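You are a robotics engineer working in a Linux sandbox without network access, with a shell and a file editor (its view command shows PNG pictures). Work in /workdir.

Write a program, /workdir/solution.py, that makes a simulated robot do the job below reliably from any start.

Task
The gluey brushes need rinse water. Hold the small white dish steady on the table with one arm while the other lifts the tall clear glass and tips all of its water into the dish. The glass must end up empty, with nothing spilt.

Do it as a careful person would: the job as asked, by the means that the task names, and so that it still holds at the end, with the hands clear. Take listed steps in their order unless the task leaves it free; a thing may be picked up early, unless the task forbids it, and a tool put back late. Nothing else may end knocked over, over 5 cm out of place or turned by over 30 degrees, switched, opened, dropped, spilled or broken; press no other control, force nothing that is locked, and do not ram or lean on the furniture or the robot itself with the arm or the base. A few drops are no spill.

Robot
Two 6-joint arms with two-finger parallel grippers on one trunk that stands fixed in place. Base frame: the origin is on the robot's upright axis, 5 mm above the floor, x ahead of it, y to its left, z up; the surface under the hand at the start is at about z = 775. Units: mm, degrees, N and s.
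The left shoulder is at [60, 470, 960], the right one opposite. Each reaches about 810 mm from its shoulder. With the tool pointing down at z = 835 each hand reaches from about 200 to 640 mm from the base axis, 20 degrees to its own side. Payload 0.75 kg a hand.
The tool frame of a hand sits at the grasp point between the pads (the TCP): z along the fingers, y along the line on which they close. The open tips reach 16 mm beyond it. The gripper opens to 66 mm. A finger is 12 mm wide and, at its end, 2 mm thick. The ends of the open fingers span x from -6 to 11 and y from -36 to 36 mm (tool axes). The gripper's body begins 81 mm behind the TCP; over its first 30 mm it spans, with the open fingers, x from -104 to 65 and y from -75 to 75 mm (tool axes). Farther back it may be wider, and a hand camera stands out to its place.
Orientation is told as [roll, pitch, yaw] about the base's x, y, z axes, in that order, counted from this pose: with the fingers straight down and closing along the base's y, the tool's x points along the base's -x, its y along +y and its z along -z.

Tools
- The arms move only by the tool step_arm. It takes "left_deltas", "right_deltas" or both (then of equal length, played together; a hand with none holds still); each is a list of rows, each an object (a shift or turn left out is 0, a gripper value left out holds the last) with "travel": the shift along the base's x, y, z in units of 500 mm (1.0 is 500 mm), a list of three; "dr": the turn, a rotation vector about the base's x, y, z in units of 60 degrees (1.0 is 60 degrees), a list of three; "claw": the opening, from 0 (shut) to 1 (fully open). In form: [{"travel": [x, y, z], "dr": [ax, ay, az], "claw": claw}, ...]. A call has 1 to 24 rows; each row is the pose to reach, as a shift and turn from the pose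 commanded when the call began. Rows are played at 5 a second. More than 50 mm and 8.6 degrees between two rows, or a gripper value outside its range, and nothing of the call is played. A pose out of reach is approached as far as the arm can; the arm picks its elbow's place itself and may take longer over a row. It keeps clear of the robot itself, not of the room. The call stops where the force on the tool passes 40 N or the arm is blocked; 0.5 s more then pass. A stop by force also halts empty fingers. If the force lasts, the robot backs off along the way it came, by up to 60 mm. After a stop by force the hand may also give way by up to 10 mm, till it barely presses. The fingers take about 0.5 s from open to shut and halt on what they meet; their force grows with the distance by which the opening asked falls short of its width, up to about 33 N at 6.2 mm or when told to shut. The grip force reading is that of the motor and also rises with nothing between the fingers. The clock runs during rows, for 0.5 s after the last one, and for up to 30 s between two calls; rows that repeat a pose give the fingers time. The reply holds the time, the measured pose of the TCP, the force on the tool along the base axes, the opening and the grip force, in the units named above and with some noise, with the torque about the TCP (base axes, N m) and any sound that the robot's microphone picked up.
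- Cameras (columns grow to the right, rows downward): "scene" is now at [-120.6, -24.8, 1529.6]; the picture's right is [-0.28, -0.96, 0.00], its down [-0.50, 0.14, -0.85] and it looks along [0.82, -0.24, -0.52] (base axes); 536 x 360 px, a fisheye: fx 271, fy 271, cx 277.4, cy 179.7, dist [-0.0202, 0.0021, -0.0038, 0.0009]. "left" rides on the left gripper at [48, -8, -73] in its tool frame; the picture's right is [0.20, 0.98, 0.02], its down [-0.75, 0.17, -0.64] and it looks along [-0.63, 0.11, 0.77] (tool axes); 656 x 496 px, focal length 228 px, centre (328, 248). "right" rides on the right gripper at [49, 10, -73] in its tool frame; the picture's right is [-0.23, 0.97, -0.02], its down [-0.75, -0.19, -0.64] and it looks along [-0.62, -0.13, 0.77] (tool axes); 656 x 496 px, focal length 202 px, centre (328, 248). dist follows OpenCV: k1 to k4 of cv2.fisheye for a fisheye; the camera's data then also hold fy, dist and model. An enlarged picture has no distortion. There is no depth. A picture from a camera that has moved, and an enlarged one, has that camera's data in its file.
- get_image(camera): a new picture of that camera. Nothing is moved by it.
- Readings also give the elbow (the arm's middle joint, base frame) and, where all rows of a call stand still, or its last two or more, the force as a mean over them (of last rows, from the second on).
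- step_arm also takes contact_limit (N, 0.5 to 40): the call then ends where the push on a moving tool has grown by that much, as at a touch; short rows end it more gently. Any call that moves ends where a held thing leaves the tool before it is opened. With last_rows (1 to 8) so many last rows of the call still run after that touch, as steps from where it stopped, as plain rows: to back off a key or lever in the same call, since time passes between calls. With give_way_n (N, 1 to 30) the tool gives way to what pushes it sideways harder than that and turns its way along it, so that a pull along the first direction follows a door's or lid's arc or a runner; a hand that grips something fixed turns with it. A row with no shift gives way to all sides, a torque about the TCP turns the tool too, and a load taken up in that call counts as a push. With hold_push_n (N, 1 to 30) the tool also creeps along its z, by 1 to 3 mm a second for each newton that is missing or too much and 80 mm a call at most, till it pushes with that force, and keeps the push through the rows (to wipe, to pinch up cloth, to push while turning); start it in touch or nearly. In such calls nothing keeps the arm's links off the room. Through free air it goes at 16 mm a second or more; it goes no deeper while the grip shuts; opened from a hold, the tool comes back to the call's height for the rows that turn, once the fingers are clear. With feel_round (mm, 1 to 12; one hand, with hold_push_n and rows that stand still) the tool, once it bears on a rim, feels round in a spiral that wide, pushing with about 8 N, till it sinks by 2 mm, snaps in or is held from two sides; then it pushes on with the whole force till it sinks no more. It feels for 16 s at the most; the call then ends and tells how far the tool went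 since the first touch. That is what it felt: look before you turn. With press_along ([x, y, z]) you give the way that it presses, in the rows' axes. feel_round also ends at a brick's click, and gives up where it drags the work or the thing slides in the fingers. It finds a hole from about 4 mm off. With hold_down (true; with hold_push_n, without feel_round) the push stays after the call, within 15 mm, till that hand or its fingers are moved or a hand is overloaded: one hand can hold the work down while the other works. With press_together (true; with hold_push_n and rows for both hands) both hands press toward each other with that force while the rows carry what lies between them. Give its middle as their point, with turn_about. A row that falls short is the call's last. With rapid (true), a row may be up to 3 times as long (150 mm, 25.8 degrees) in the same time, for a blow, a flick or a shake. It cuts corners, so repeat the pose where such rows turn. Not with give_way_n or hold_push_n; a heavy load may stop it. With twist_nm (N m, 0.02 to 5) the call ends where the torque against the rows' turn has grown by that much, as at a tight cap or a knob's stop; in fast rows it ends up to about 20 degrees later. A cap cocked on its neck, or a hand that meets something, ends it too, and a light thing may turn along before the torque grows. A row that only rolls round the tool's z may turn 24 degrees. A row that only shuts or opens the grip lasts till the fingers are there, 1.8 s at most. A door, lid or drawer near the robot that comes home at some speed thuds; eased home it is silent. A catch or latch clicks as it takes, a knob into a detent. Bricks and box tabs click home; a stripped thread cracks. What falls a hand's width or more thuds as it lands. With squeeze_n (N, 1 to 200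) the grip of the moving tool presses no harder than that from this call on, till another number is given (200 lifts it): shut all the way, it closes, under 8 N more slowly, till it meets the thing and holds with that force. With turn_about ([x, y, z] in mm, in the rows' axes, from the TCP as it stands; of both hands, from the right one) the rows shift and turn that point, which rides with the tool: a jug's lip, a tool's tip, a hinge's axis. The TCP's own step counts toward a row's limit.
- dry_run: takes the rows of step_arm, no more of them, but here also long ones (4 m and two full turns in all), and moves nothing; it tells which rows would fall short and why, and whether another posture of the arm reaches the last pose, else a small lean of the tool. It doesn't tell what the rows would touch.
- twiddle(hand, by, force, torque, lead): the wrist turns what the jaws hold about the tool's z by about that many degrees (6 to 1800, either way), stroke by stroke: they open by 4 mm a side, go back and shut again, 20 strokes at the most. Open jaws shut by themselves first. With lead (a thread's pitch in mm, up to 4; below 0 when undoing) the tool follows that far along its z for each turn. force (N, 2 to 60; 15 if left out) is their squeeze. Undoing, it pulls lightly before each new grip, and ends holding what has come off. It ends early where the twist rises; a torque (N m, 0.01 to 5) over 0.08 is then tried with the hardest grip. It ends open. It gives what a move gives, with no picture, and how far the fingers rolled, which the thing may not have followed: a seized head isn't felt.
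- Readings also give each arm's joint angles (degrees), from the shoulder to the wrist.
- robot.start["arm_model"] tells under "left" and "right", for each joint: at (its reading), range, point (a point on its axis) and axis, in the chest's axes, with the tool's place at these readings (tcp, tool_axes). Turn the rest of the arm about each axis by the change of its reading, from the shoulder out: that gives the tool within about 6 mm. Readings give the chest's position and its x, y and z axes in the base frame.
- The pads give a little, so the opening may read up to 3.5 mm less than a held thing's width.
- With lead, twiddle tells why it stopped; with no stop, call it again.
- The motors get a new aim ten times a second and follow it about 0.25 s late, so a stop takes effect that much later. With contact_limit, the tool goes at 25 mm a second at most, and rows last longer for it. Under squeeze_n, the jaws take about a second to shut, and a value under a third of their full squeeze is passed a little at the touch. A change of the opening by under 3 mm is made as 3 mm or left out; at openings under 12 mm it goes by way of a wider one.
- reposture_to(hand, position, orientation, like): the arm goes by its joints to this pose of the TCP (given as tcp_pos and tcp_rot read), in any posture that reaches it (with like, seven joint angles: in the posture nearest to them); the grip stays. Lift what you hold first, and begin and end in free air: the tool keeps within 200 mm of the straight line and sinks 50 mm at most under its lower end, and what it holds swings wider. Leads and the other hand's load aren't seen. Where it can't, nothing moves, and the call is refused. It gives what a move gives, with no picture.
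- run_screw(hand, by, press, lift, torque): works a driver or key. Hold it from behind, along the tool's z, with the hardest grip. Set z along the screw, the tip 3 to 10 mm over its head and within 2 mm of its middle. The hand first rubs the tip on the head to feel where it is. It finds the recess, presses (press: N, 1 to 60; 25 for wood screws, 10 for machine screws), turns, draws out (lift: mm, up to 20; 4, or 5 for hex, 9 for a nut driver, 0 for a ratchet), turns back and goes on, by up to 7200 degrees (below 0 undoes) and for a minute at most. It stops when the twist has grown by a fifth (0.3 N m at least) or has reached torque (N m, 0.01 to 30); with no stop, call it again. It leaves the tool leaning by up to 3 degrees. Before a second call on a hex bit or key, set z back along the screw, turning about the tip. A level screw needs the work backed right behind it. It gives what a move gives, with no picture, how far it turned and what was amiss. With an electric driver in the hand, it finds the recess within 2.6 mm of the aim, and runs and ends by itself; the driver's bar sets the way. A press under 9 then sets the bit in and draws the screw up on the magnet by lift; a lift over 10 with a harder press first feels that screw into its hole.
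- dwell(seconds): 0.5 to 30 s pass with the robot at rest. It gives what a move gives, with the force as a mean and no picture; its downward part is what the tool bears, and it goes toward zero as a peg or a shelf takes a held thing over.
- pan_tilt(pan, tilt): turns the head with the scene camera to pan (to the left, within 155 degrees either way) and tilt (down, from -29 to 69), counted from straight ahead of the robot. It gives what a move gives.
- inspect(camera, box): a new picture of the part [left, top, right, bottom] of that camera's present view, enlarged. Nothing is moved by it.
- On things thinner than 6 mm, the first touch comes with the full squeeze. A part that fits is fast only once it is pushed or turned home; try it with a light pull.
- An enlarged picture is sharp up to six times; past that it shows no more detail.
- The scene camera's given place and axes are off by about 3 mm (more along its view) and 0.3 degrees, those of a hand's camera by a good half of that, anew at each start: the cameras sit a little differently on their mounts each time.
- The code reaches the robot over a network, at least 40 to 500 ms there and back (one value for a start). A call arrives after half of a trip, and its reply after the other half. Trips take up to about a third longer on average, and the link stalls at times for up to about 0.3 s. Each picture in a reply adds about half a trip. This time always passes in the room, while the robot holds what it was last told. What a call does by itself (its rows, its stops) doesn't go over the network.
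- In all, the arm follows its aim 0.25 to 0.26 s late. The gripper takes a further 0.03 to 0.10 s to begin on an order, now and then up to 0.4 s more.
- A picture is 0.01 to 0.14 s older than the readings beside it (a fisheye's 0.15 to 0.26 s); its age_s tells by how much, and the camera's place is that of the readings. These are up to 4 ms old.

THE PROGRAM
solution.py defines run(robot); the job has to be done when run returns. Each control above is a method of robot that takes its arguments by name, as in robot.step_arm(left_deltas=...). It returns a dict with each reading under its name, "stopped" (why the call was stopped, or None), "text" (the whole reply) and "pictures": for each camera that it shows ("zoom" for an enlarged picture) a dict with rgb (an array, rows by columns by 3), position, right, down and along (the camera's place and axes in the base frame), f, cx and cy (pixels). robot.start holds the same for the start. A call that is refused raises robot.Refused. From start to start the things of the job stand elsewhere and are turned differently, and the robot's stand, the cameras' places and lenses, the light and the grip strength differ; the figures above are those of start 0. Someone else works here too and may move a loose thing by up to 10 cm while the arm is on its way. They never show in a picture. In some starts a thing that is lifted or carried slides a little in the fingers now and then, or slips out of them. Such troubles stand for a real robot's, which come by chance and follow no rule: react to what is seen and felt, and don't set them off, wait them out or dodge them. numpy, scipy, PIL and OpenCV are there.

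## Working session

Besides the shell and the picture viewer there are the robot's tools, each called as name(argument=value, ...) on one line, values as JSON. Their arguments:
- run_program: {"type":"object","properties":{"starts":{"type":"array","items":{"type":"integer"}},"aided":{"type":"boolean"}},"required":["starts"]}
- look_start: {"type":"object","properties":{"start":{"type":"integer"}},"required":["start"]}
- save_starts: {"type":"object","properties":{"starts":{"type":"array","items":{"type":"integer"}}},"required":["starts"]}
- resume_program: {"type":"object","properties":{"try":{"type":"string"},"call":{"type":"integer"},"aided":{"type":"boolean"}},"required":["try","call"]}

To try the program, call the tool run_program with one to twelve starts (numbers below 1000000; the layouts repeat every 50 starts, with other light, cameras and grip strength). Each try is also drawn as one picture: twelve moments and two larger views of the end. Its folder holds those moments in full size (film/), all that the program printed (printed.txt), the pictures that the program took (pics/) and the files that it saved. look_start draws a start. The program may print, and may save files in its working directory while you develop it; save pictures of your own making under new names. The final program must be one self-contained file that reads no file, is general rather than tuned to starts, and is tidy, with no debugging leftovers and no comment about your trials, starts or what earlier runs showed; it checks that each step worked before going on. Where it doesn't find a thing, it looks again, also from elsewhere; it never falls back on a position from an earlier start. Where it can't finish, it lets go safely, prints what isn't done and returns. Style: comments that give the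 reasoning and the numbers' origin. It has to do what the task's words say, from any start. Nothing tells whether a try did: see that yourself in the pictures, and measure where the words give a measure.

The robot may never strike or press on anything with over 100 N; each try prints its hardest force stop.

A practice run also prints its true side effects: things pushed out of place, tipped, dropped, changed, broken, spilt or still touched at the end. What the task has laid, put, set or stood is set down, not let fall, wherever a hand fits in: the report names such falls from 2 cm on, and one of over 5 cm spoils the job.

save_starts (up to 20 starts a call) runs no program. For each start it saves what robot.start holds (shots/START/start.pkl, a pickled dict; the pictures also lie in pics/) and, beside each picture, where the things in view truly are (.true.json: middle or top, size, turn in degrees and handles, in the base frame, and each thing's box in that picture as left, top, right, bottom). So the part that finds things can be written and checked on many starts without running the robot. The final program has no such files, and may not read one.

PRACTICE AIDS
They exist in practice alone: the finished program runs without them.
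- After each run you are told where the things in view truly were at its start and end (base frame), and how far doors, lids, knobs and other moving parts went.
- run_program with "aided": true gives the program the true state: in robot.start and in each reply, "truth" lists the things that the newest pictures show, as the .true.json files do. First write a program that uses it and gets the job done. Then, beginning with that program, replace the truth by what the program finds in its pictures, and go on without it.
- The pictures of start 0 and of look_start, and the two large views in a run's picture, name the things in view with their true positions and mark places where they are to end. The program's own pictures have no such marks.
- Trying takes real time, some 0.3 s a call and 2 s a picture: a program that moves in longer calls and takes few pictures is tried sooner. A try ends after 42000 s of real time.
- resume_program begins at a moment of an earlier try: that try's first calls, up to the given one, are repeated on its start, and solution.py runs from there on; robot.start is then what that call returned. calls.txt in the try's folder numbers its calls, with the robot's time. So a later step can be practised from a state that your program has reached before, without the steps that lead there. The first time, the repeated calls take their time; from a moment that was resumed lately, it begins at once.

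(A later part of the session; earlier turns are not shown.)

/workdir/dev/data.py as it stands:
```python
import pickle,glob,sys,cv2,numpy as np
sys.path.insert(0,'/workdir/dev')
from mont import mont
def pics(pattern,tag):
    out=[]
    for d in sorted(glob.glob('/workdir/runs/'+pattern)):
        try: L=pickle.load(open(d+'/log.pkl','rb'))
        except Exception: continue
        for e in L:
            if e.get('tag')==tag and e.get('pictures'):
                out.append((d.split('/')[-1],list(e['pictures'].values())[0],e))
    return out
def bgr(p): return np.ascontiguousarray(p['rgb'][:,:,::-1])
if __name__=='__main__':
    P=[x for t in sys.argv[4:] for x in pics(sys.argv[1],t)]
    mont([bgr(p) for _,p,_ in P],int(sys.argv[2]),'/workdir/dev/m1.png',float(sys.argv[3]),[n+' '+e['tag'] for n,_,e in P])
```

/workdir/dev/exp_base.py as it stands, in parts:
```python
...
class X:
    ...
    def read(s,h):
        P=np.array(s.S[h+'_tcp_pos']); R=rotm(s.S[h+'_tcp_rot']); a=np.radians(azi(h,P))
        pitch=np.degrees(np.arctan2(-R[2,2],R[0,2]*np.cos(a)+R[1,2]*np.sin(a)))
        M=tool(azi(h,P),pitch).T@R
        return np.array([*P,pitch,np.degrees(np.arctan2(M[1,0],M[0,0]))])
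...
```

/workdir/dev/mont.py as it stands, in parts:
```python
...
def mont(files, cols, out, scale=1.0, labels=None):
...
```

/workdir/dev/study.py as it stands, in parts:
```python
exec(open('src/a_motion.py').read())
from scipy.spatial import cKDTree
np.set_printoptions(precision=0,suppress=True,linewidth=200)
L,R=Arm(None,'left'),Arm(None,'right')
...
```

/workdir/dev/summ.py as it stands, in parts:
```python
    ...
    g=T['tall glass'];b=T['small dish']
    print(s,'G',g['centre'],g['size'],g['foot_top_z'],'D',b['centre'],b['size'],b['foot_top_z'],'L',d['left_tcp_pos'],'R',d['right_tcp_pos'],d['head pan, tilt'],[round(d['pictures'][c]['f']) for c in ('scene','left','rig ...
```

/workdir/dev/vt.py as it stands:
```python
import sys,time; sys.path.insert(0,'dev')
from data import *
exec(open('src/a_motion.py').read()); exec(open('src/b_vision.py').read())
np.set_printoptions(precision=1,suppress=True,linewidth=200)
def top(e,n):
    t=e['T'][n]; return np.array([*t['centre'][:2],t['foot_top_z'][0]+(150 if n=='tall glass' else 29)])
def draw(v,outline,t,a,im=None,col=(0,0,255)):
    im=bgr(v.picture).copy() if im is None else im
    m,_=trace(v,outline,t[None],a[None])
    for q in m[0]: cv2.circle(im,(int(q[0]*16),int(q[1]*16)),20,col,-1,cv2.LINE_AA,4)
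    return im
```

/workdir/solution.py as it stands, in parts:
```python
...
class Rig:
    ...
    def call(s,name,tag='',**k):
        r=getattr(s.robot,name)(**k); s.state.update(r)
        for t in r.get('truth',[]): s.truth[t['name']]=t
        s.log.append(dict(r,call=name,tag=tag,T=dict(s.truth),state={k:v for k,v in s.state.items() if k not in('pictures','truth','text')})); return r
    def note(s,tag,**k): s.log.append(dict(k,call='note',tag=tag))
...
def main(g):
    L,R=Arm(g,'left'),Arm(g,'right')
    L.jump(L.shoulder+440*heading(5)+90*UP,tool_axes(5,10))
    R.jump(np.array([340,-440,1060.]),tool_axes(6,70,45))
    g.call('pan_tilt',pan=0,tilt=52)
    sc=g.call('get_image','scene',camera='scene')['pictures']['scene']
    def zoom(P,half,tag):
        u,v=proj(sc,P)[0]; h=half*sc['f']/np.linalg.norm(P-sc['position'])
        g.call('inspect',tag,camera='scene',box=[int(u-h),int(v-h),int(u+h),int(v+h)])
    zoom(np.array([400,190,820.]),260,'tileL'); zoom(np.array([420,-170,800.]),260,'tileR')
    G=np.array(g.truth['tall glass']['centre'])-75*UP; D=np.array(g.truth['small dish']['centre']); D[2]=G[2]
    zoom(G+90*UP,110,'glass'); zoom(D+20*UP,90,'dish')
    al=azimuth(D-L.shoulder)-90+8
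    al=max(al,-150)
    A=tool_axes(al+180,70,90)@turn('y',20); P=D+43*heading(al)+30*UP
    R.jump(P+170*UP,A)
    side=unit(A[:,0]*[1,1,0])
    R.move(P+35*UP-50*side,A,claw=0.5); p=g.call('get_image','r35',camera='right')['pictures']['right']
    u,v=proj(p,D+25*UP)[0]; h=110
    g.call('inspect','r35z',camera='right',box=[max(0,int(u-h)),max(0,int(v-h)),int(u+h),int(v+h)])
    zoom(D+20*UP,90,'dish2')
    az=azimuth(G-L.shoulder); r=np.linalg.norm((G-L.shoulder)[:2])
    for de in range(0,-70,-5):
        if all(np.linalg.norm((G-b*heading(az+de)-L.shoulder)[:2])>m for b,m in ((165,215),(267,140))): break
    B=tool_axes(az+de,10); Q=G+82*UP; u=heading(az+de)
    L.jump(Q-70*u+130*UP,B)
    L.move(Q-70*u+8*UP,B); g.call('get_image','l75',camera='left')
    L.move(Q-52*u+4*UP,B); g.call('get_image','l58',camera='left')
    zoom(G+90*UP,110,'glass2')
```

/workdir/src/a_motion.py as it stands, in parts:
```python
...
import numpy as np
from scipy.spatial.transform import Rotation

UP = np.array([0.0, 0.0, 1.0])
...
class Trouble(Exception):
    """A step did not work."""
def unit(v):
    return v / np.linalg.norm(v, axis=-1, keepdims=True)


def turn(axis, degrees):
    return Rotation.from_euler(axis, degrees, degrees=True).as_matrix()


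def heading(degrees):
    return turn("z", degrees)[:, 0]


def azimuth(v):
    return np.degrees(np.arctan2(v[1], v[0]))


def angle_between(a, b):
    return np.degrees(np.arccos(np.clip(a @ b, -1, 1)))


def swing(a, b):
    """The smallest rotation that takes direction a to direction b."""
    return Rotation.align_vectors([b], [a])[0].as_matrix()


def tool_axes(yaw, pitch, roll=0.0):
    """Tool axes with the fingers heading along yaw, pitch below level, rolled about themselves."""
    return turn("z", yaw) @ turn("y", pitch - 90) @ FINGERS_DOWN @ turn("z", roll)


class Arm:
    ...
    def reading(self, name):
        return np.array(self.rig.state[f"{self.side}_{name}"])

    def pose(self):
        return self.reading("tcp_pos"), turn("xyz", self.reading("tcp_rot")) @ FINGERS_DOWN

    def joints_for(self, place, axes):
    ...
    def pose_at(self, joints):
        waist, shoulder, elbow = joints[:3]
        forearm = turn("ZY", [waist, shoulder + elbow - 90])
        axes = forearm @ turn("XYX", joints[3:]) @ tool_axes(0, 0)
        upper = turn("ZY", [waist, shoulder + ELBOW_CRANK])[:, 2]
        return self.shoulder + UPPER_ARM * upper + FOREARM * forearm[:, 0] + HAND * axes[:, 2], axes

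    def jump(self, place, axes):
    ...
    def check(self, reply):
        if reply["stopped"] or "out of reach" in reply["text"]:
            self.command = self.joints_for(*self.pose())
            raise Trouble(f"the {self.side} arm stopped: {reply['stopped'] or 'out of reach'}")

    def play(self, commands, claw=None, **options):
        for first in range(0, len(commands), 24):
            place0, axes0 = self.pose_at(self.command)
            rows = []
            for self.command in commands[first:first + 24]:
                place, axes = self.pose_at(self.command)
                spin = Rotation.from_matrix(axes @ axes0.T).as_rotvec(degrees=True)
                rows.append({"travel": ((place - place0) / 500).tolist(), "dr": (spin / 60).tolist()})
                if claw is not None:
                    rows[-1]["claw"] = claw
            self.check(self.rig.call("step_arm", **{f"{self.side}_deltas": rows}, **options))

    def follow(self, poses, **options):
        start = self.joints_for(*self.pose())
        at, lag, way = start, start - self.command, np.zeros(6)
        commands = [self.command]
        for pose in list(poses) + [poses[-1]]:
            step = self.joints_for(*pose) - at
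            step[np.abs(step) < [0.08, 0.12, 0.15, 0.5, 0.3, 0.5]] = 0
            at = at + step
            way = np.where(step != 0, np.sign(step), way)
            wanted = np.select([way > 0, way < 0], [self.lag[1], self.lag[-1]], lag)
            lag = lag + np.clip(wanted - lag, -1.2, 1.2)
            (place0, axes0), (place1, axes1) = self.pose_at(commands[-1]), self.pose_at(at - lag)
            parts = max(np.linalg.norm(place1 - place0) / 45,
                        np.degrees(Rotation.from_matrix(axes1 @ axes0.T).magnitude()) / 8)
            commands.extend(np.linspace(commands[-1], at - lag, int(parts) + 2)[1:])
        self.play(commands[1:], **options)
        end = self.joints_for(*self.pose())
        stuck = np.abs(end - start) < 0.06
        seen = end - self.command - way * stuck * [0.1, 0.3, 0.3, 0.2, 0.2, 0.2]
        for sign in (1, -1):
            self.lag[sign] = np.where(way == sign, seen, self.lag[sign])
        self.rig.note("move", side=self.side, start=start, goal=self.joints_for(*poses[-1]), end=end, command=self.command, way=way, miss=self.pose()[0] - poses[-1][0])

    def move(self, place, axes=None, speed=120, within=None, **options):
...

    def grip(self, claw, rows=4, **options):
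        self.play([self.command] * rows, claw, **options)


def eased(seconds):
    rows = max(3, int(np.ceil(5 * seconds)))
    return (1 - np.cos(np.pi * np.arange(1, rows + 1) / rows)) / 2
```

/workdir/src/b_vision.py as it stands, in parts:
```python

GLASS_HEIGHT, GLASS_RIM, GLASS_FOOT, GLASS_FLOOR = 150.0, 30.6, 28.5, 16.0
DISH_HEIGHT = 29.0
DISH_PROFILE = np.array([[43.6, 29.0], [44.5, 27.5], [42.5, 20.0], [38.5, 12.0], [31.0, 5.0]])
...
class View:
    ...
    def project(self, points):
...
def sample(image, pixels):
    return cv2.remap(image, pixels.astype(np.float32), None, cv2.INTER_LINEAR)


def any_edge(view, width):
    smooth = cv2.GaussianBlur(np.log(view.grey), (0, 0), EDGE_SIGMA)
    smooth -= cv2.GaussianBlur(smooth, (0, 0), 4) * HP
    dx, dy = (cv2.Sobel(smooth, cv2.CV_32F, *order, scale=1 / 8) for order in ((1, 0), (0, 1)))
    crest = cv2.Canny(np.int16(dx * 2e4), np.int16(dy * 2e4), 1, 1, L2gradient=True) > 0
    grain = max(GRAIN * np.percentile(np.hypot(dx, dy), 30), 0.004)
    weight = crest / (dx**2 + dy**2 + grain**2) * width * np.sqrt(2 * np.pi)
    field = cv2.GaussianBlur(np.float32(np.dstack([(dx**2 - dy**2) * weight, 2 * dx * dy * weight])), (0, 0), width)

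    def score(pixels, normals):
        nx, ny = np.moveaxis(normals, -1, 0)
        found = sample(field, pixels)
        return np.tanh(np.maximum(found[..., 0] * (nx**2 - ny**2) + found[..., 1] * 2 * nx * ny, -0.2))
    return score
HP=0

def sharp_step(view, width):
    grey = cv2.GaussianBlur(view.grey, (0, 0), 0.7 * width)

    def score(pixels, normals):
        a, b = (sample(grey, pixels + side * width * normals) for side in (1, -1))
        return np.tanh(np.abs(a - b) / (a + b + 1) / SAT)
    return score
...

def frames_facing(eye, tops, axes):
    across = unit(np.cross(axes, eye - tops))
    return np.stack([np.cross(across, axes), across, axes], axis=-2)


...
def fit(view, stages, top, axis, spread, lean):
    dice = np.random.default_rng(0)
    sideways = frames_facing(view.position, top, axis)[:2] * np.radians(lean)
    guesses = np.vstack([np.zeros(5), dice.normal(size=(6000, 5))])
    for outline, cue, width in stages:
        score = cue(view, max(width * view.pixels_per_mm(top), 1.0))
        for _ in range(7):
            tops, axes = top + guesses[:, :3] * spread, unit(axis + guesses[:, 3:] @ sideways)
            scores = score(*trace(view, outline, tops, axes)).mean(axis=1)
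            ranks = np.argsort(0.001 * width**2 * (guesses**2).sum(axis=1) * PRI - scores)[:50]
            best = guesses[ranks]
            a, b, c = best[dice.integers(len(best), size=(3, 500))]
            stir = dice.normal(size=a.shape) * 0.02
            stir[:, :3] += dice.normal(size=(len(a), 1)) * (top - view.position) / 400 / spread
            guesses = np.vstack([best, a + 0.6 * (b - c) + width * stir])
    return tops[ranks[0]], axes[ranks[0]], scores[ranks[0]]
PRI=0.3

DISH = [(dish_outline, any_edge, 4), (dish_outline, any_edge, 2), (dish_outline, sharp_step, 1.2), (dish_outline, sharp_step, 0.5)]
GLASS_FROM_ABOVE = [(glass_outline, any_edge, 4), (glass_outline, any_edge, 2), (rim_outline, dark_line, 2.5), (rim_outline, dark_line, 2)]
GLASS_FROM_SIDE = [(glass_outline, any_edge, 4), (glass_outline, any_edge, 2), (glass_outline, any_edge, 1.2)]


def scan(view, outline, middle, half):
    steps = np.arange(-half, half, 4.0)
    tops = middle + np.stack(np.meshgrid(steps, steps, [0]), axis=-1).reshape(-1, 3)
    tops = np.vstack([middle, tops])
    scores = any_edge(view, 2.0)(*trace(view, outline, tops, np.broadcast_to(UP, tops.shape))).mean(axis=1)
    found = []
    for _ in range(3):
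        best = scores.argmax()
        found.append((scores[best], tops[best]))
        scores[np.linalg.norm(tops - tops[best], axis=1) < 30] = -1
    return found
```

```bash
cd /workdir && python3 - <<'EOF'
s=open('src/a_motion.py').read()
s=s.replace("""        self.rig.note("move", side=self.side, start=start, goal=self.joints_for(*poses[-1]), end=end, command=self.command, way=way, miss=self.pose()[0] - poses[-1][0])
""","")
s=s.replace("from scipy.spatial.transform","from scipy.spatial import cKDTree\nfrom scipy.spatial.transform")
s=s.replace("""    def play(self, commands, claw=None, **options):
        for first in range(0, len(commands), 24):
            place0, axes0 = self.pose_at(self.command)
            rows = []
            for self.command in commands[first:first + 24]:
                place, axes = self.pose_at(self.command)
                spin = Rotation.from_matrix(axes @ axes0.T).as_rotvec(degrees=True)
                rows.append({"travel": ((place - place0) / 500).tolist(), "dr": (spin / 60).tolist()})
                if claw is not None:
                    rows[-1]["claw"] = claw
            self.check(self.rig.call("step_arm", **{f"{self.side}_deltas": rows}, **options))
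""","""    def rows(self, poses, claw=None):
        place0, axes0 = self.pose_at(self.command)
        rows = []
        for place, axes in poses:
            spin = Rotation.from_matrix(axes @ axes0.T).as_rotvec(degrees=True)
            rows.append({"travel": ((place - place0) / 500).tolist(), "dr": (spin / 60).tolist()})
            if claw is not None:
                rows[-1]["claw"] = claw
        return {f"{self.side}_deltas": rows}

    def reaches(self, poses):
        joints = np.array([self.joints_for(*pose) for pose in poses])
        bend = self.bend * joints[:, 4]
        if joints[:, 1].max() > 68 or joints[:, 2].min() < 32 or bend.min() < 12 or bend.max() > 100:
            return False
        if np.abs(joints[:, [3, 5]]).max() > 165:
            return False
        return "fall short" not in self.rig.robot.dry_run(**self.rows(poses))["text"]

    def play(self, commands, claw=None, **options):
        for first in range(0, len(commands), 24):
            batch = commands[first:first + 24]
            rows = self.rows(map(self.pose_at, batch), claw)
            reply = self.rig.call("step_arm", **rows, **options)
            self.command = batch[-1]
            self.check(reply)
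""")
s=s.replace("""    def grip(self""","""    def sweep(self, place, axes, **options):
        start, goal = self.joints_for(*self.pose()), self.joints_for(place, axes)
        seconds = max(np.linalg.norm(place - self.pose()[0]) / 150, np.abs(goal - start).max() / 30)
        self.follow([self.pose_at(start + u * (goal - start)) for u in eased(seconds)], **options)

    def touch_down(self, press, limit=30):
        place, axes = self.pose_at(self.command)
        height = self.pose()[0][2]
        for depth in np.arange(3, limit, 3):
            self.play([self.joints_for(place - depth * UP, axes)] * 2)
            if self.pose()[0][2] - (height - depth) > press:
                return
        raise Trouble(f"the {self.side} hand did not feel the table")

    def grip(self""")
open('src/a_motion.py','w').write(s)

s=open('src/b_vision.py').read()
a=s.index("def sharp_step"); b=s.index("def frames_facing")
s=s[:a]+'''def outermost_edge(view, width):
    edge = any_edge(view, width)
    return lambda pixels, normals: (edge(pixels, normals)
                                    - 0.7 * np.maximum(edge(pixels + 3 * width * normals, normals), 0))


def contrast(view, width):
    grey = cv2.GaussianBlur(view.grey, (0, 0), 0.7 * width)

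    def step(pixels, normals):
        outside, inside = (sample(grey, pixels + side * width * normals) for side in (1, -1))
        return (outside - inside) / (outside + inside + 1) * (np.minimum(outside, inside) > 19)
    return step


def strong_edge(view, width):
    step = contrast(view, width)
    return lambda pixels, normals: np.tanh(np.abs(step(pixels, normals)) / 0.1)


def dark_band_edge(view, width):
    step = contrast(view, width)
    return lambda pixels, normals: np.tanh(np.maximum(step(pixels, normals), 0) / 0.2)


def ring(radius, strokes, height=0.0):
    angle = np.linspace(np.pi, -np.pi, strokes + 1)
    return np.stack([radius * np.cos(angle), radius * np.sin(angle), np.full_like(angle, height)], axis=1)


def dish_outline(eye):
    rings = np.vstack([ring(radius, 72, height - DISH_HEIGHT) for radius, height in DISH_PROFILE])
    seen = (rings - eye)[:, :2] * (eye[2] / (eye[2] - rings[:, 2:]))
    hull = cv2.convexHull(seen.astype(np.float32), returnPoints=False)[:, 0]
    return [rings[np.append(hull, hull[0])]]


def rim_outline(eye):
    order = 1 if eye[2] > 0 else -1
    return [ring(GLASS_RADIUS + 1, 48)[::order], ring(GLASS_RADIUS - 1, 48)[::-order]]


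def glass_outline(eye):
    cosine = min(GLASS_RADIUS / eye[0], 1)
    radius, height = np.linspace([GLASS_RADIUS + 0.5, -5], [GLASS_RADIUS - 1, 5 - GLASS_HEIGHT], 27).T
    side = np.stack([radius * cosine, radius * np.sqrt(1 - cosine**2), height], axis=1)
    return [ring(GLASS_RADIUS, 44)[::1 if eye[2] > 0 else -1], side, side[::-1] * [1, -1, 1]]


'''+s[b:]
s=s.replace("GLASS_HEIGHT, GLASS_RIM, GLASS_FOOT, GLASS_FLOOR = 150.0, 30.6, 28.5, 16.0","GLASS_HEIGHT, GLASS_RADIUS = 150.0, 31.0")
s=s.replace("    smooth -= cv2.GaussianBlur(smooth, (0, 0), 4) * HP\n","").replace("HP=0\n","\n").replace(" * PRI","").replace("0.001 * width**2","0.0003 * width**2").replace("PRI=0.3\n","\n")
a=s.index("DISH = ["); b=s.index("def scan")
s=s[:a]+'''DISH = [(dish_outline, any_edge, 4), (dish_outline, any_edge, 2),
        (dish_outline, strong_edge, 1.2), (dish_outline, strong_edge, 0.5)]
RIM = [(rim_outline, any_edge, 4), (rim_outline, any_edge, 2),
       (rim_outline, dark_band_edge, 1), (rim_outline, dark_band_edge, 0.5)]
GLASS = [(glass_outline, any_edge, 4), (glass_outline, any_edge, 2)]
GLASS_FROM_ABOVE = GLASS + RIM[2:]
GLASS_FROM_SIDE = GLASS + [(glass_outline, outermost_edge, 0.9), (glass_outline, outermost_edge, 0.6)]


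'''+s[b:]
open('src/b_vision.py','w').write(s)
EOF
cat > src/c_job.py <<'EOF'


GRASP_HEIGHT = 80.0
GRASP_PITCH, POUR_PITCH = 10.0, 7.0
STAND_OFF = 66.0
CARRY_HEIGHT = 45.0
POUR_HEIGHT = 97.0
LIP_SHORT = 16.0
POUR_REACH = 762.0
PINCH_RADIUS, WALL_LEAN, SIDE_LEAN = 43.0, 20.0, 32.0


def block(*spans):
    grids = [np.linspace(low, high, int((high - low) // 10) + 2) for low, high in spans]
    return np.stack(np.meshgrid(*grids), axis=-1).reshape(-1, 3)


def hand_shape(opening):
    parts = [block((-22, 22), (-75, 75), (-111, -81)), block((-104, 65), (-22, 22), (-125, -78)),
             block((-28, 28), (-28, 28), (-230, -125))]
    for back in range(0, 100, 10):
        growth = min(back / 65, 1)
        finger = block((-6 - 16 * growth, 6 + 16 * growth), (0, 2 + 30 * growth), (16 - back, 16 - back))
        parts += [(finger + [0, opening / 2, 0]) * [1, side, 1] for side in (1, -1)]
    return np.vstack(parts)


def tube(top, radius, height):
    return top + np.vstack([ring(radius, 24, -depth) for depth in np.arange(0, height + 1, 10)])


def placed(shape, poses):
    return np.vstack([place + shape @ axes.T for place, axes in poses])


def gap(points, others):
    return min(cKDTree(others).query(points, distance_upper_bound=60)[0].min(), 60)


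def level(v):
    return v * [1, 1, 0]


class Job:
    def __init__(self, robot):
        self.robot = robot
        self.state = dict(robot.start)
        self.left, self.right = Arm(self, "left"), Arm(self, "right")
        self.left_rest = self.left.shoulder + 440 * heading(5) + 90 * UP, tool_axes(5, GRASP_PITCH)
        self.right_rest = self.right.shoulder + 280 * heading(5) + 90 * UP, tool_axes(5, 70, 45)
        self.table = 775.0
        self.scene = self.dish = self.glass = self.held = None
        self.drawn_by = np.zeros(3)

    def call(self, name, **arguments):
        reply = getattr(self.robot, name)(**arguments)
        self.state.update(reply)
        return reply

    def look(self, camera):
        return View(self.call("get_image", camera=camera)["pictures"][camera])

    def face(self, pan):
        self.call("pan_tilt", pan=pan, tilt=52)
        self.scene = self.look("scene")

    def close_up(self, point, half):
        size = np.array(self.scene.grey.shape[::-1])
        reach = min(half * self.scene.picture["f"] / np.linalg.norm(point - self.scene.position), size.min() / 2)
        middle = np.clip(self.scene.project(point), reach, size - reach)
        box = [int(edge) for edge in (*(middle - reach), *(middle + reach))]
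        return View(self.call("inspect", camera="scene", box=box)["pictures"]["zoom"])

    def glass_near(self, guess):
        view = self.close_up(guess - 60 * UP, 110)
        top, _, score = fit(view, GLASS_FROM_ABOVE, guess, UP, 10, 0)
        return top if score > 0.4 and abs(top[2] - guess[2]) < 35 else None

    def dish_near(self, guess):
        view = self.close_up(guess, 90)
        top, _, score = fit(view, DISH, guess, UP, np.array([10, 10, 0.5]), 0)
        return top if score > 0.35 and abs(top[2] - guess[2]) < 15 else None

    def find(self, name, outline, height, confirm):
        for pan in (0, 25, -25):
            if self.scene is None or abs(self.state["head pan, tilt"][0] - pan) > 1:
                self.face(pan)
            guesses = []
            for side in (180, -180):
                middle = np.array([410, side + 8 * pan, self.table + height])
                guesses += scan(self.close_up(middle - height / 2 * UP, 270), outline, middle, 260)
            for _, guess in sorted(guesses, key=lambda scored: -scored[0])[:3]:
                top = confirm(guess)
                if top is not None:
                    return top
        raise Trouble(f"the {name} was not found")

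    def survey(self):
        self.glass = self.find("glass", glass_outline, GLASS_HEIGHT, self.glass_near)
        self.table = self.glass[2] - GLASS_HEIGHT

    def plan_pinch(self):
        away = (self.dish - self.left.shoulder)[:2]
        draw = np.array([0, max(0, -away[1] - np.sqrt(max(POUR_REACH**2 - away[0]**2, 0))), 0])
        opposite = azimuth(away + draw[:2]) - 90
        shape, glass = hand_shape(26), tube(self.glass, GLASS_RADIUS, GLASS_HEIGHT)
        for side in opposite + np.array([-12, -5, -20, 2, -28, 10, -36]):
            axes = tool_axes(side + 180, 90 - WALL_LEAN, 90) @ turn("y", SIDE_LEAN)
            pinch = self.dish + PINCH_RADIUS * heading(side)
            viewpoint = pinch + 40 * UP - 48 * unit(level(axes[:, 0]))
            poses = [(place, axes) for place in (viewpoint + 50 * UP, viewpoint, pinch + 30 * UP,
                                                 pinch - 8 * UP, pinch + draw)]
            if gap(placed(shape, poses), glass) > 15 and self.right.reaches(poses):
                return side, axes, viewpoint, draw
        raise Trouble("the right hand has no way to the dish")

    def dish_from_hand(self, guess, axis, spread):
        top, axis, score = fit(self.look("right"), DISH, guess, axis, spread, 3)
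        if score < 0.35 or np.linalg.norm(top - guess) > 3.5 * spread or angle_between(axis, UP) > 12:
            raise Trouble("the dish is not where it was")
        return top, axis

    def hold_dish(self):
        arm = self.right
        self.survey()
        self.dish = self.find("dish", dish_outline, DISH_HEIGHT, self.dish_near)
        side, axes, viewpoint, draw = self.plan_pinch()
        arm.sweep(viewpoint + 50 * UP, axes, claw=0.4)
        arm.move(viewpoint, axes)
        top, axis = self.dish_from_hand(self.dish, UP, 10)
        skew = swing(UP, axis)
        to_rim = skew @ (PINCH_RADIUS * heading(side) + 2 * UP)
        arm.move(top + to_rim + 28 * UP, skew @ axes, within=3)
        top, _ = self.dish_from_hand(top, axis, 3)
        arm.move(top + to_rim, skew @ axes, speed=40, within=3)
        arm.grip(0, rows=7, squeeze_n=8)
        if not 2 < arm.reading("opening") < 10:
            raise Trouble("the fingers missed the dish's rim")
        if draw.any():
            arm.move(arm.pose()[0] + draw, speed=40, within=5)
            self.drawn_by = self.drawn_by + draw
        arm.touch_down(2.5)
        self.dish = self.dish_near(self.dish + draw)
        if self.dish is None:
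            raise Trouble("the held dish is not in view")

    def plan_grasp(self, obstacles):
        grasp = self.glass - (GLASS_HEIGHT - GRASP_HEIGHT) * UP
        shape = hand_shape(66)
        for needed in (35, 20):
            for yaw in azimuth(grasp - self.left.shoulder) + np.array([0, -10, -20, 10, -30, 20, -40, -50, -60, -70]):
                back = grasp - (STAND_OFF + 8) * heading(yaw)
                aside = 15 * heading(yaw + 90)
                places = (back + 150 * UP, back + 70 * UP, back - 8 * UP + aside, back - 8 * UP - aside, grasp)
                poses = [(place, tool_axes(yaw, GRASP_PITCH)) for place in places]
                if gap(placed(shape, poses), obstacles) > needed and self.left.reaches(poses):
                    return yaw
        raise Trouble("the left hand has no way to the glass")

    def obstacles(self):
        return np.vstack([placed(hand_shape(5), [self.right.pose()]), tube(self.dish, 45, 0)])

    def glass_from_hand(self, guess, axis, spread):
        top, seen, score = fit(self.look("left"), GLASS_FROM_SIDE, guess, axis, spread, 3)
        if score < 0.25 or np.linalg.norm((top - guess) / spread) > 4:
            raise Trouble("the left hand's camera has lost the glass")
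        return top, seen

    def take_glass(self):
        arm = self.left
        yaw = self.plan_grasp(self.obstacles())
        axes = tool_axes(yaw, GRASP_PITCH)
        to_stand_off = (GRASP_HEIGHT - GLASS_HEIGHT) * UP - STAND_OFF * heading(yaw)
        arm.sweep(self.glass + to_stand_off + 150 * UP, axes, claw=1)
        seen = self.glass_near(self.glass)
        if seen is None or np.linalg.norm(seen - self.glass) > 12:
            raise Trouble("the glass is not where it was")
        arm.move(self.glass + to_stand_off + 15 * UP, axes)
        top, axis = self.glass_from_hand(self.glass, UP, 12)
        for _ in range(4):
            skew = swing(UP, axis)
            arm.move(top + skew @ to_stand_off + 3 * UP, skew @ axes, speed=60)
            top, axis = self.glass_from_hand(top, axis, 4)
            grasp = top - (GLASS_HEIGHT - GRASP_HEIGHT) * axis
            if abs((grasp - arm.pose()[0]) @ axes[:, 1]) < 2:
                break
        axes = skew @ axes
        arm.move(grasp + 4 * heading(yaw), axes, speed=40)
        self.stand = top, axis, axes
        self.close_on_glass(top, axis)

    def close_on_glass(self, top, axis):
        self.left.grip(0, squeeze_n=200)
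        self.check_grip()
        self.note_hold(*self.glass_from_hand(top, axis, 5))
        self.offset = self.glass - self.rim()[0]

    def check_grip(self):
        if not 54 < self.left.reading("opening") < 65:
            raise Trouble("the glass is not between the fingers")

    def note_hold(self, top, axis):
        place, axes = self.left.pose()
        self.held = axes.T @ (top - place), axes.T @ axis

    def rim(self, pose=None):
        place, axes = pose or self.left.pose()
        return place + axes @ self.held[0], axes @ self.held[1]

    def check_hold(self):
        self.check_grip()
        top, axis = self.rim()
        self.note_hold(*self.glass_from_hand(top, axis, np.array([5, 5, 18])))

    def pour_pose(self, roll):
        yaw = azimuth(self.dish - self.left.shoulder)
        for _ in range(4):
            top, axis = self.rim((self.offset, tool_axes(yaw, POUR_PITCH, max(roll, 60))))
            lip = top + GLASS_RADIUS * unit(axis * axis[2] - UP)
            place = self.dish - LIP_SHORT * unit(level(axis)) - lip
            yaw = azimuth(place - self.left.shoulder)
        axes = tool_axes(yaw, POUR_PITCH, roll)
        top, axis = self.rim((self.offset, axes))
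        heel = top[2] - GLASS_HEIGHT * axis[2] - GLASS_RADIUS * np.hypot(*axis[:2])
        middle = top[2] - (GLASS_HEIGHT - GRASP_HEIGHT) * axis[2]
        place[2] = self.table + max(CARRY_HEIGHT - heel, POUR_HEIGHT - middle)
        return place, axes

    def carry(self, place, axes):
        arm = self.left
        place0, axes0 = arm.pose()
        arc = azimuth(place - arm.shoulder) - azimuth(place0 - arm.shoulder)
        unturned = turn("z", -arc) @ (place - arm.shoulder)
        spin = Rotation.from_matrix(turn("z", -arc) @ axes @ axes0.T).as_rotvec()

        def at(u, bulge):
            waist = turn("z", u * arc + bulge * np.sin(np.pi * u))
            return (arm.shoulder + waist @ ((1 - u) * (place0 - arm.shoulder) + u * unturned),
                    waist @ Rotation.from_rotvec(u * spin).as_matrix() @ axes0)

        shape = np.vstack([hand_shape(60), (tube(self.rim()[0], GLASS_RADIUS, GLASS_HEIGHT) - place0) @ axes0])
        others = placed(hand_shape(5), [self.right.pose()]) - self.offset
        bulge = max(range(0, 25, 6), key=lambda bulge: min(
            gap(placed(shape, [at(u, bulge) for u in np.linspace(0.1, 0.9, 9)]), others), 40) - bulge / 10)
        legs = int(np.linalg.norm(place - place0) // 120) + 1
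        for leg in range(legs):
            arm.follow([at((leg + u) / legs, bulge) for u in eased(1.6)])
            self.check_hold()

    def sight_rim(self):
        top, axis = self.rim()
        seen, seen_axis, score = fit(self.close_up(top + self.offset - 20 * UP, 100), RIM,
                                     top + self.offset, axis, 10, 4)
        if score < 0.3:
            raise Trouble("the glass's mouth is not in view")
        self.offset = seen - top
        lip = seen + GLASS_RADIUS * unit(seen_axis * seen_axis[2] - UP)
        miss = level(lip - self.dish) + LIP_SHORT * unit(level(seen_axis))
        return angle_between(seen_axis, UP), np.linalg.norm(miss)

    def roll_to(self, roll, rate):
        start = self.roll
        place0, _ = self.left.pose()
        astray = place0 - self.pour_pose(start)[0]
        poses = []
        for u in eased(max(abs(roll - start) / rate, np.linalg.norm(astray) / 40)):
            place, axes = self.pour_pose(start + u * (roll - start))
            poses.append((place + max(0, 1 - 2 * u) * astray, axes))
        self.roll = roll
        self.left.follow(poses)
        self.check_grip()

    def pour(self):
        arm = self.left
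        arm.move(arm.pose()[0] + CARRY_HEIGHT * UP, self.stand[2], speed=50, within=8)
        self.check_hold()
        self.carry(*self.pour_pose(0))
        self.roll = 0
        self.sight_rim()
        self.roll_to(45, 25)
        tilt, miss = self.sight_rim()
        for _ in range(4):
            self.roll_to(self.roll + 68 - tilt, 15)
            tilt, miss = self.sight_rim()
            if miss < 5:
                break
        for goal, rate in ((84, 5), (96, 3), (115, 8)):
            self.roll_to(self.roll + goal - tilt, rate)
            tilt, miss = self.sight_rim()
        self.call("dwell", seconds=3)
        self.roll_to(60, 25)
        self.roll_to(0, 30)
        self.check_hold()

    def put_back(self):
        arm = self.left
        top, axis, axes = self.stand
        axes = swing(axes @ self.held[1], axis) @ axes
        self.carry(top - axes @ self.held[0] + CARRY_HEIGHT * UP, axes)
        axes = swing(axes @ self.held[1], axis) @ axes
        arm.move(top - axes @ self.held[0] + 10 * UP, axes, speed=40)
        arm.touch_down(4)
        arm.grip(1)
        self.held = None
        place, axes = arm.pose()
        back = place - (STAND_OFF + 4) * unit(level(axes[:, 2]))
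        arm.move(back + 15 * UP, axes, speed=50)
        arm.move(back + 150 * UP, axes)
        arm.sweep(*self.left_rest)

    def release_dish(self):
        arm = self.right
        if np.linalg.norm(self.drawn_by) > 25:
            arm.move(arm.pose()[0] - self.drawn_by, speed=20)
            arm.touch_down(2.5)
        arm.grip(0.4)
        arm.move(arm.pose()[0] + 70 * UP, speed=60, within=15)
        arm.sweep(*self.right_rest)

    def do(self):
        self.left.jump(*self.left_rest)
        self.right.jump(*self.right_rest)
        for _ in range(3):
            try:
                self.hold_dish()
                break
            except Trouble as trouble:
                print(trouble)
                self.release_dish()
        self.take_glass()
        self.pour()
        self.put_back()
        self.release_dish()
        self.glass_near(self.glass)
        self.dish_near(self.dish - self.drawn_by)


def run(robot):
    Job(robot).do()
EOF
cat > dev/tail.py <<'EOF'


# ---------------- dev logging ----------------
import pickle as _pk, sys as _sys, traceback as _tb
_LOG=[]; _TR={}; _ST={}
def _where():
    f=_sys._getframe(2); n=[]
    while f:
        if f.f_code.co_filename.endswith('solution.py') and not f.f_code.co_name.startswith(('_','<')) and f.f_code.co_name not in('call','run','do','play','follow','look'): n.append(f.f_code.co_name)
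        f=f.f_back
    return '/'.join(n[::-1])
class _Spy:
    def __init__(s,r): s._r=r; s.start=r.start; s.Refused=r.Refused; s._n=0
    def __getattr__(s,name):
        def _f(**k):
            r=getattr(s._r,name)(**k); s._n+=1
            for t in r.get('truth',[]) or []:
                if t['name'] in('tall glass','small dish'): _TR[t['name']]=dict(t,at=s._n)
            _ST.update({a:b for a,b in r.items() if a not in('pictures','truth','text')})
            _LOG.append(dict(call=name,n=s._n,tag=_where(),T=dict(_TR),state=dict(_ST),pictures=r.get('pictures'),text=r['text'],stopped=r.get('stopped')))
            return r
        return _f
_fit=fit
def fit(view,stages,top,axis,*a,**k):
    r=_fit(view,stages,top,axis,*a,**k)
    kind=next(n for n,v in globals().items() if v is stages)
    _LOG.append(dict(call='fit',tag=_where(),kind=kind,picture=view.picture,guess=(top,axis,*a),result=r,T=dict(_TR),state=dict(_ST))); return r
_follow=Arm.follow
def _fol(s,poses,**k):
    a=s.joints_for(*s.pose()); _follow(s,poses,**k); e=s.joints_for(*s.pose())
    _LOG.append(dict(call='move',tag=_where(),side=s.side,start=a,goal=s.joints_for(*poses[-1]),end=e,command=s.command,miss=s.pose()[0]-poses[-1][0],T=dict(_TR),state=dict(_ST)))
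Arm.follow=_fol
def _tinit(s,*a): Exception.__init__(s,*a); _LOG.append(dict(call='trouble',tag=_where(),text=str(a),state=dict(_ST),T=dict(_TR)))
Trouble.__init__=_tinit
_run=run
def run(robot):
    try: _run(_Spy(robot))
    except Exception as e: print('CRASH',repr(e),[(f.name,f.lineno) for f in _tb.extract_tb(e.__traceback__)][2:])
    finally: _pk.dump(_LOG,open('log.pkl','wb'))
EOF
cat > dev/build.sh <<'EOF'
cd /workdir; cat src/a_motion.py src/b_vision.py src/c_job.py dev/tail.py > solution.py; python3 -c "exec(open('solution.py').read())"
EOF
cat > dev/log.py <<'EOF'
import pickle,sys,numpy as np
from scipy.spatial.transform import Rotation as Rot
np.set_printoptions(precision=1,suppress=True,linewidth=200)
L=pickle.load(open('/workdir/runs/'+sys.argv[1]+'/log.pkl','rb'))
flt=sys.argv[2] if len(sys.argv)>2 else ''
def v(x,p=0): return '['+' '.join(f'{a:.{p}f}' for a in x)+']'
def tr(e,n):
    t=e['T'].get(n); return f"{n[6].upper()}{v(t['centre'][:2])} z{t['foot_top_z'][0]:.0f} t{t['tilt']:.0f}" if t else ''
n=0
for e in L:
    n=e.get('n',n); s=e['state']
    if not any(f in e['tag'] for f in flt.split(',')): continue
    h='right' if 'dish' in e['tag'] else 'left'; T=tr(e,'small dish' if h=='right' else 'tall glass')
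    tag='/'.join(e['tag'].split('/')[-2:]); pre=f"{n} {s['time']:.0f}s {tag}"
    if e['call']=='move': print(pre,'miss',v(e['miss']),'lag',v((e['end']-e['command'])[:3],1),'F',v(s[h+'_ft_force']),s[h+'_opening'],T)
    elif e['call']=='fit':
        t,a,sc=e['result'][:3]; g=e['guess']; x=''
        if e['kind']=='GLASS_FROM_SIDE':
            A=Rot.from_euler('xyz',s['left_tcp_rot'],degrees=True).as_matrix()@np.diag([-1,1,-1]); x='inhand'+v(A.T@(t-s['left_tcp_pos']),1)+v(np.degrees(A.T@a)[1:],1)
        print(pre,'FIT',f'{sc:.2f}',v(t),'d',v(t-g[0],1),f'tilt {np.degrees(np.arccos(a[2])):.1f}',x,T)
    elif e['call']=='trouble': print(pre,'TROUBLE',e['text'])
    elif e['stopped'] or 'out of reach' in e['text']: print(pre,'STOP',e['stopped'],[l for l in e['text'].split('\n') if 'reach' in l])
    elif e['tag'].endswith(('grip','touch_down')): print(pre,v(s[h+'_tcp_pos'],1),'F',v(s[h+'_ft_force']),s[h+'_opening'],T)
EOF
sh dev/build.sh
```

```text
(no output)
```

run_program(starts=[0], aided=true)

```text
start 0: the program ran to its end; ended at 81 s after 50 calls; force stops 0; side effects: jar of brushes tipped; flake dish is still touched; jar of brushes is still touched; something was spilt; picture: runs/009_start0/film.png
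truly, at the start (base frame, mm): tall glass middle [410.0, 122.0, 850.0], turned -63.0 degrees; small dish middle [373.0, -145.0, 790.0], turned 79.0 degrees; soft mop brush middle [528.0, -324.0, 783.0], turned -170.0 degrees; heart stamp middle [595.0, -290.0, 799.0], turned -149.0 degrees; jar lid middle [660.0, -193.0, 798.0], turned -65.0 degrees
truly, at the end (base frame, mm): tall glass middle [441.0, -125.0, 878.0], turned -60.0 degrees; small dish middle [376.0, -137.0, 790.0], turned 86.0 degrees; heart stamp middle [595.0, -290.0, 799.0], turned -149.0 degrees; soft mop brush middle [528.0, -324.0, 783.0], turned -170.0 degrees; jar lid middle [660.0, -193.0, 798.0], turned -65.0 degrees; empty jar middle [660.0, -193.0, 788.0], turned -65.0 degrees; ring stamp middle [645.0, -355.0, 799.0], turned -20.0 degrees; star stamp middle [709.0, -266.0, 799.0], turned -40.0 degrees; dial middle [710.0, -1.0, 823.0], turned to 0.0 degrees (shut 0.0, open 355.0); kitchen timer middle [710.0, -1.0, 792.0], turned -61.0 degrees; jar lid middle [742.0, -140.0, 802.0], turned -32.0 degrees; red flake jar middle [742.0, -140.0, 792.0], turned -32.0 degrees; jar lid middle [742.0, -88.0, 802.0], turned -57.0 degrees; kitchen scale middle [614.0, 141.0, 784.0], turned -84.0 degrees; wooden jar tray middle [769.0, -140.0, 784.0], turned -90.0 degrees; jar lid middle [796.0, -140.0, 802.0], turned -107.0 degrees
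truly, parts that move: dial turns from 0 (shut) to 355 (open) degrees: 0 at the start, 0 to 0 on the way, 0 at the end; kitchen scale tare button slides from 0 (shut) to 2 (open) mm: -0 at the start, -0 to -0 on the way, -0 at the end
CRASH Trouble("the glass's mouth is not in view") [('do', 655), ('pour', 613), ('sight_rim', 579)]
```

```bash
cd /workdir && python3 dev/log.py 009_start0; cat > dev/fits.py <<'EOF'
exec(open('/workdir/dev/vt.py').read())
# usage: fits.py runpattern tagfilter cols scale [slice]
ims=[];lab=[]
for d in sorted(glob.glob('runs/'+sys.argv[1])):
    E=[e for e in pickle.load(open(d+'/log.pkl','rb')) if e['call']=='fit' and any(f in e['tag'] for f in sys.argv[2].split(','))]
    if len(sys.argv)>5: E=eval('E['+sys.argv[5]+']')
    for e in E:
        o=globals()[e['kind']][0][0]; o=(lambda eye:[ring(31,20)]) if o is rim_outline else o
        ims.append(draw(View(e['picture']),o,*e['result'][:2])); lab.append(d.split('start')[1]+' '+e['tag'].split('/')[-2]+f" {e['result'][2]:.2f}")
mont(ims,int(sys.argv[3]),'dev/m1.png',float(sys.argv[4]),lab)
EOF
python3 dev/fits.py 009_start0 sight_rim 3 0.9
```

```text
7 7s find/glass_near FIT 0.82 [407 125 922] d [0.5 1.1 -2.8] tilt 0.0  D[373 -145] z775 t0
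10 7s find/dish_near FIT 0.59 [373 -142 796] d [3.4 -2.4 -5.7] tilt 0.0  D[373 -145] z775 t0
12 16s hold_dish/sweep miss [-1 -1 1] lag [-0.2 0.0 -0.1] F [4 -1 7] 26.0 D[373 -145] z775 t0
13 17s hold_dish/move miss [1 -1 -0] lag [-0.0 0.0 -0.1] F [2 1 6] 26.0 D[373 -145] z775 t0
14 17s hold_dish/dish_from_hand FIT 0.55 [373 -144 800] d [-0.8 -1.3 4.4] tilt 3.6  D[373 -145] z775 t0
15 20s hold_dish/move miss [0 -1 -1] lag [-0.3 0.2 -0.1] F [1 -2 5] 26.0 D[373 -145] z775 t0
16 20s hold_dish/dish_from_hand FIT 0.48 [376 -143 800] d [2.9 0.8 0.5] tilt 2.3  D[373 -145] z775 t0
17 22s hold_dish/move miss [-0 -0 1] lag [0.2 -0.0 0.8] F [-8 -6 7] 26.0 D[373 -145] z775 t0
18 25s hold_dish/grip [334.0 -154.0 800.1] F [-6 -6 6] 6.1 D[374 -138] z775 t1
19 27s hold_dish/touch_down [334.6 -153.3 799.5] F [-10 -7 11] 6.1 D[375 -137] z774 t1
20 28s hold_dish/touch_down [335.0 -152.8 799.1] F [-12 -10 13] 6.1 D[375 -137] z773 t3
21 28s hold_dish/dish_near FIT 0.57 [372 -133 803] d [-1.6 9.7 7.1] tilt 0.0  D[375 -137] z773 t3
23 33s take_glass/sweep miss [-2 0 2] lag [0.1 -0.1 -0.2] F [0 1 6] 65.9 L[410 122] z775 t0
24 33s take_glass/glass_near FIT 0.82 [407 125 922] d [0.1 -0.0 0.0] tilt 0.0  L[410 122] z775 t0
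25 36s take_glass/move miss [0 0 0] lag [-0.3 0.1 0.7] F [-6 5 12] 65.9 L[410 122] z775 t0
26 36s take_glass/glass_from_hand FIT 0.43 [395 112 941] d [-11.3 -13.4 19.0] tilt 2.0 inhand[-84.2 -18.2 54.0][-1.9 -10.7] L[410 122] z775 t0
27 38s take_glass/move miss [0 1 0] lag [-0.0 2.1 0.6] F [-2 3 -11] 65.9 L[410 122] z775 t0
28 38s take_glass/glass_from_hand FIT 0.48 [394 113 939] d [-1.3 1.5 -1.7] tilt 3.3 inhand[-75.3 -0.2 52.1][0.3 -11.4] L[410 122] z775 t0
29 42s take_glass/move miss [1 1 0] lag [-0.1 0.0 0.6] F [-10 8 7] 65.9 L[410 122] z775 t0
30 44s close_on_glass/grip [402.5 111.0 869.9] F [-8 9 8] 57.8 L[408 121] z775 t0
31 44s close_on_glass/glass_from_hand FIT 0.45 [392 113 935] d [-1.5 -0.7 -4.1] tilt 3.8 inhand[-63.5 -3.9 -18.3][-0.6 -11.7] L[408 121] z775 t0
32 46s pour/move miss [0 0 -4] lag [-0.1 2.5 -0.2] F [9 -10 -11] 58.7 L[408 121] z775 t0
33 46s check_hold/glass_from_hand FIT 0.32 [395 113 935] d [1.7 0.8 -41.2] tilt 3.6 inhand[-22.9 -3.2 -10.7][-0.5 -12.6] L[408 121] z775 t0
34 50s pour/carry miss [-1 1 -6] lag [-0.1 0.5 0.9] F [-10 11 3] 58.7 L[420 44] z785 t1
35 50s check_hold/glass_from_hand FIT 0.37 [408 37 945] d [0.4 -0.3 0.1] tilt 3.3 inhand[-23.1 -3.1 -10.3][-0.2 -12.4] L[420 44] z785 t1
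36 53s pour/carry miss [2 1 -3] lag [0.2 0.8 0.9] F [-11 17 1] 58.7 L[427 -38] z803 t2
37 53s check_hold/glass_from_hand FIT 0.40 [415 -44 966] d [0.7 -1.2 1.5] tilt 3.2 inhand[-24.8 -3.2 -9.1][-0.4 -11.1] L[427 -38] z803 t2
38 57s pour/carry miss [-0 1 -1] lag [0.1 0.7 1.2] F [-12 21 1] 58.7 L[418 -124] z819 t3
39 57s check_hold/glass_from_hand FIT 0.42 [405 -127 983] d [-0.4 0.5 -0.4] tilt 4.6 inhand[-24.4 -3.3 -9.7][-0.6 -11.7] L[418 -124] z819 t3
40 57s pour/sight_rim FIT 0.81 [418 -118 964] d [-0.5 -3.2 -5.4] tilt 3.5  L[418 -124] z819 t3
41 61s pour/roll_to miss [-2 1 -5] lag [-0.1 0.7 0.1] F [-1 0 2] 58.7 L[449 -102] z810 t41
42 61s pour/sight_rim FIT 0.67 [406 -119 941] d [3.4 0.6 0.9] tilt 42.0  L[449 -102] z810 t41
43 65s pour/roll_to miss [1 0 -1] lag [0.1 0.8 1.1] F [-10 18 4] 58.7 L[458 -101] z809 t68
44 65s pour/sight_rim FIT 0.89 [393 -123 901] d [-3.8 0.0 5.7] tilt 67.6  L[458 -101] z809 t68
45 70s pour/roll_to miss [-0 -0 -0] lag [0.0 0.8 0.9] F [-10 18 3] 58.7 L[459 -107] z819 t84
46 70s pour/sight_rim FIT 0.81 [388 -128 873] d [-0.2 -0.7 -0.3] tilt 83.3  L[459 -107] z819 t84
47 76s pour/roll_to miss [1 1 1] lag [0.2 0.7 1.0] F [-8 15 5] 58.7 L[454 -111] z822 t96
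48 76s pour/sight_rim FIT 0.66 [381 -129 861] d [-2.6 0.1 2.1] tilt 96.0  L[454 -111] z822 t96
49 80s pour/roll_to miss [0 -2 6] lag [-0.1 0.6 0.5] F [-10 19 10] 58.7 L[441 -125] z807 t114
50 80s pour/sight_rim FIT 0.23 [377 -133 828] d [3.8 2.0 -15.6] tilt 124.4  L[441 -125] z807 t114
50 80s pour/sight_rim TROUBLE ("the glass's mouth is not in view",)
```

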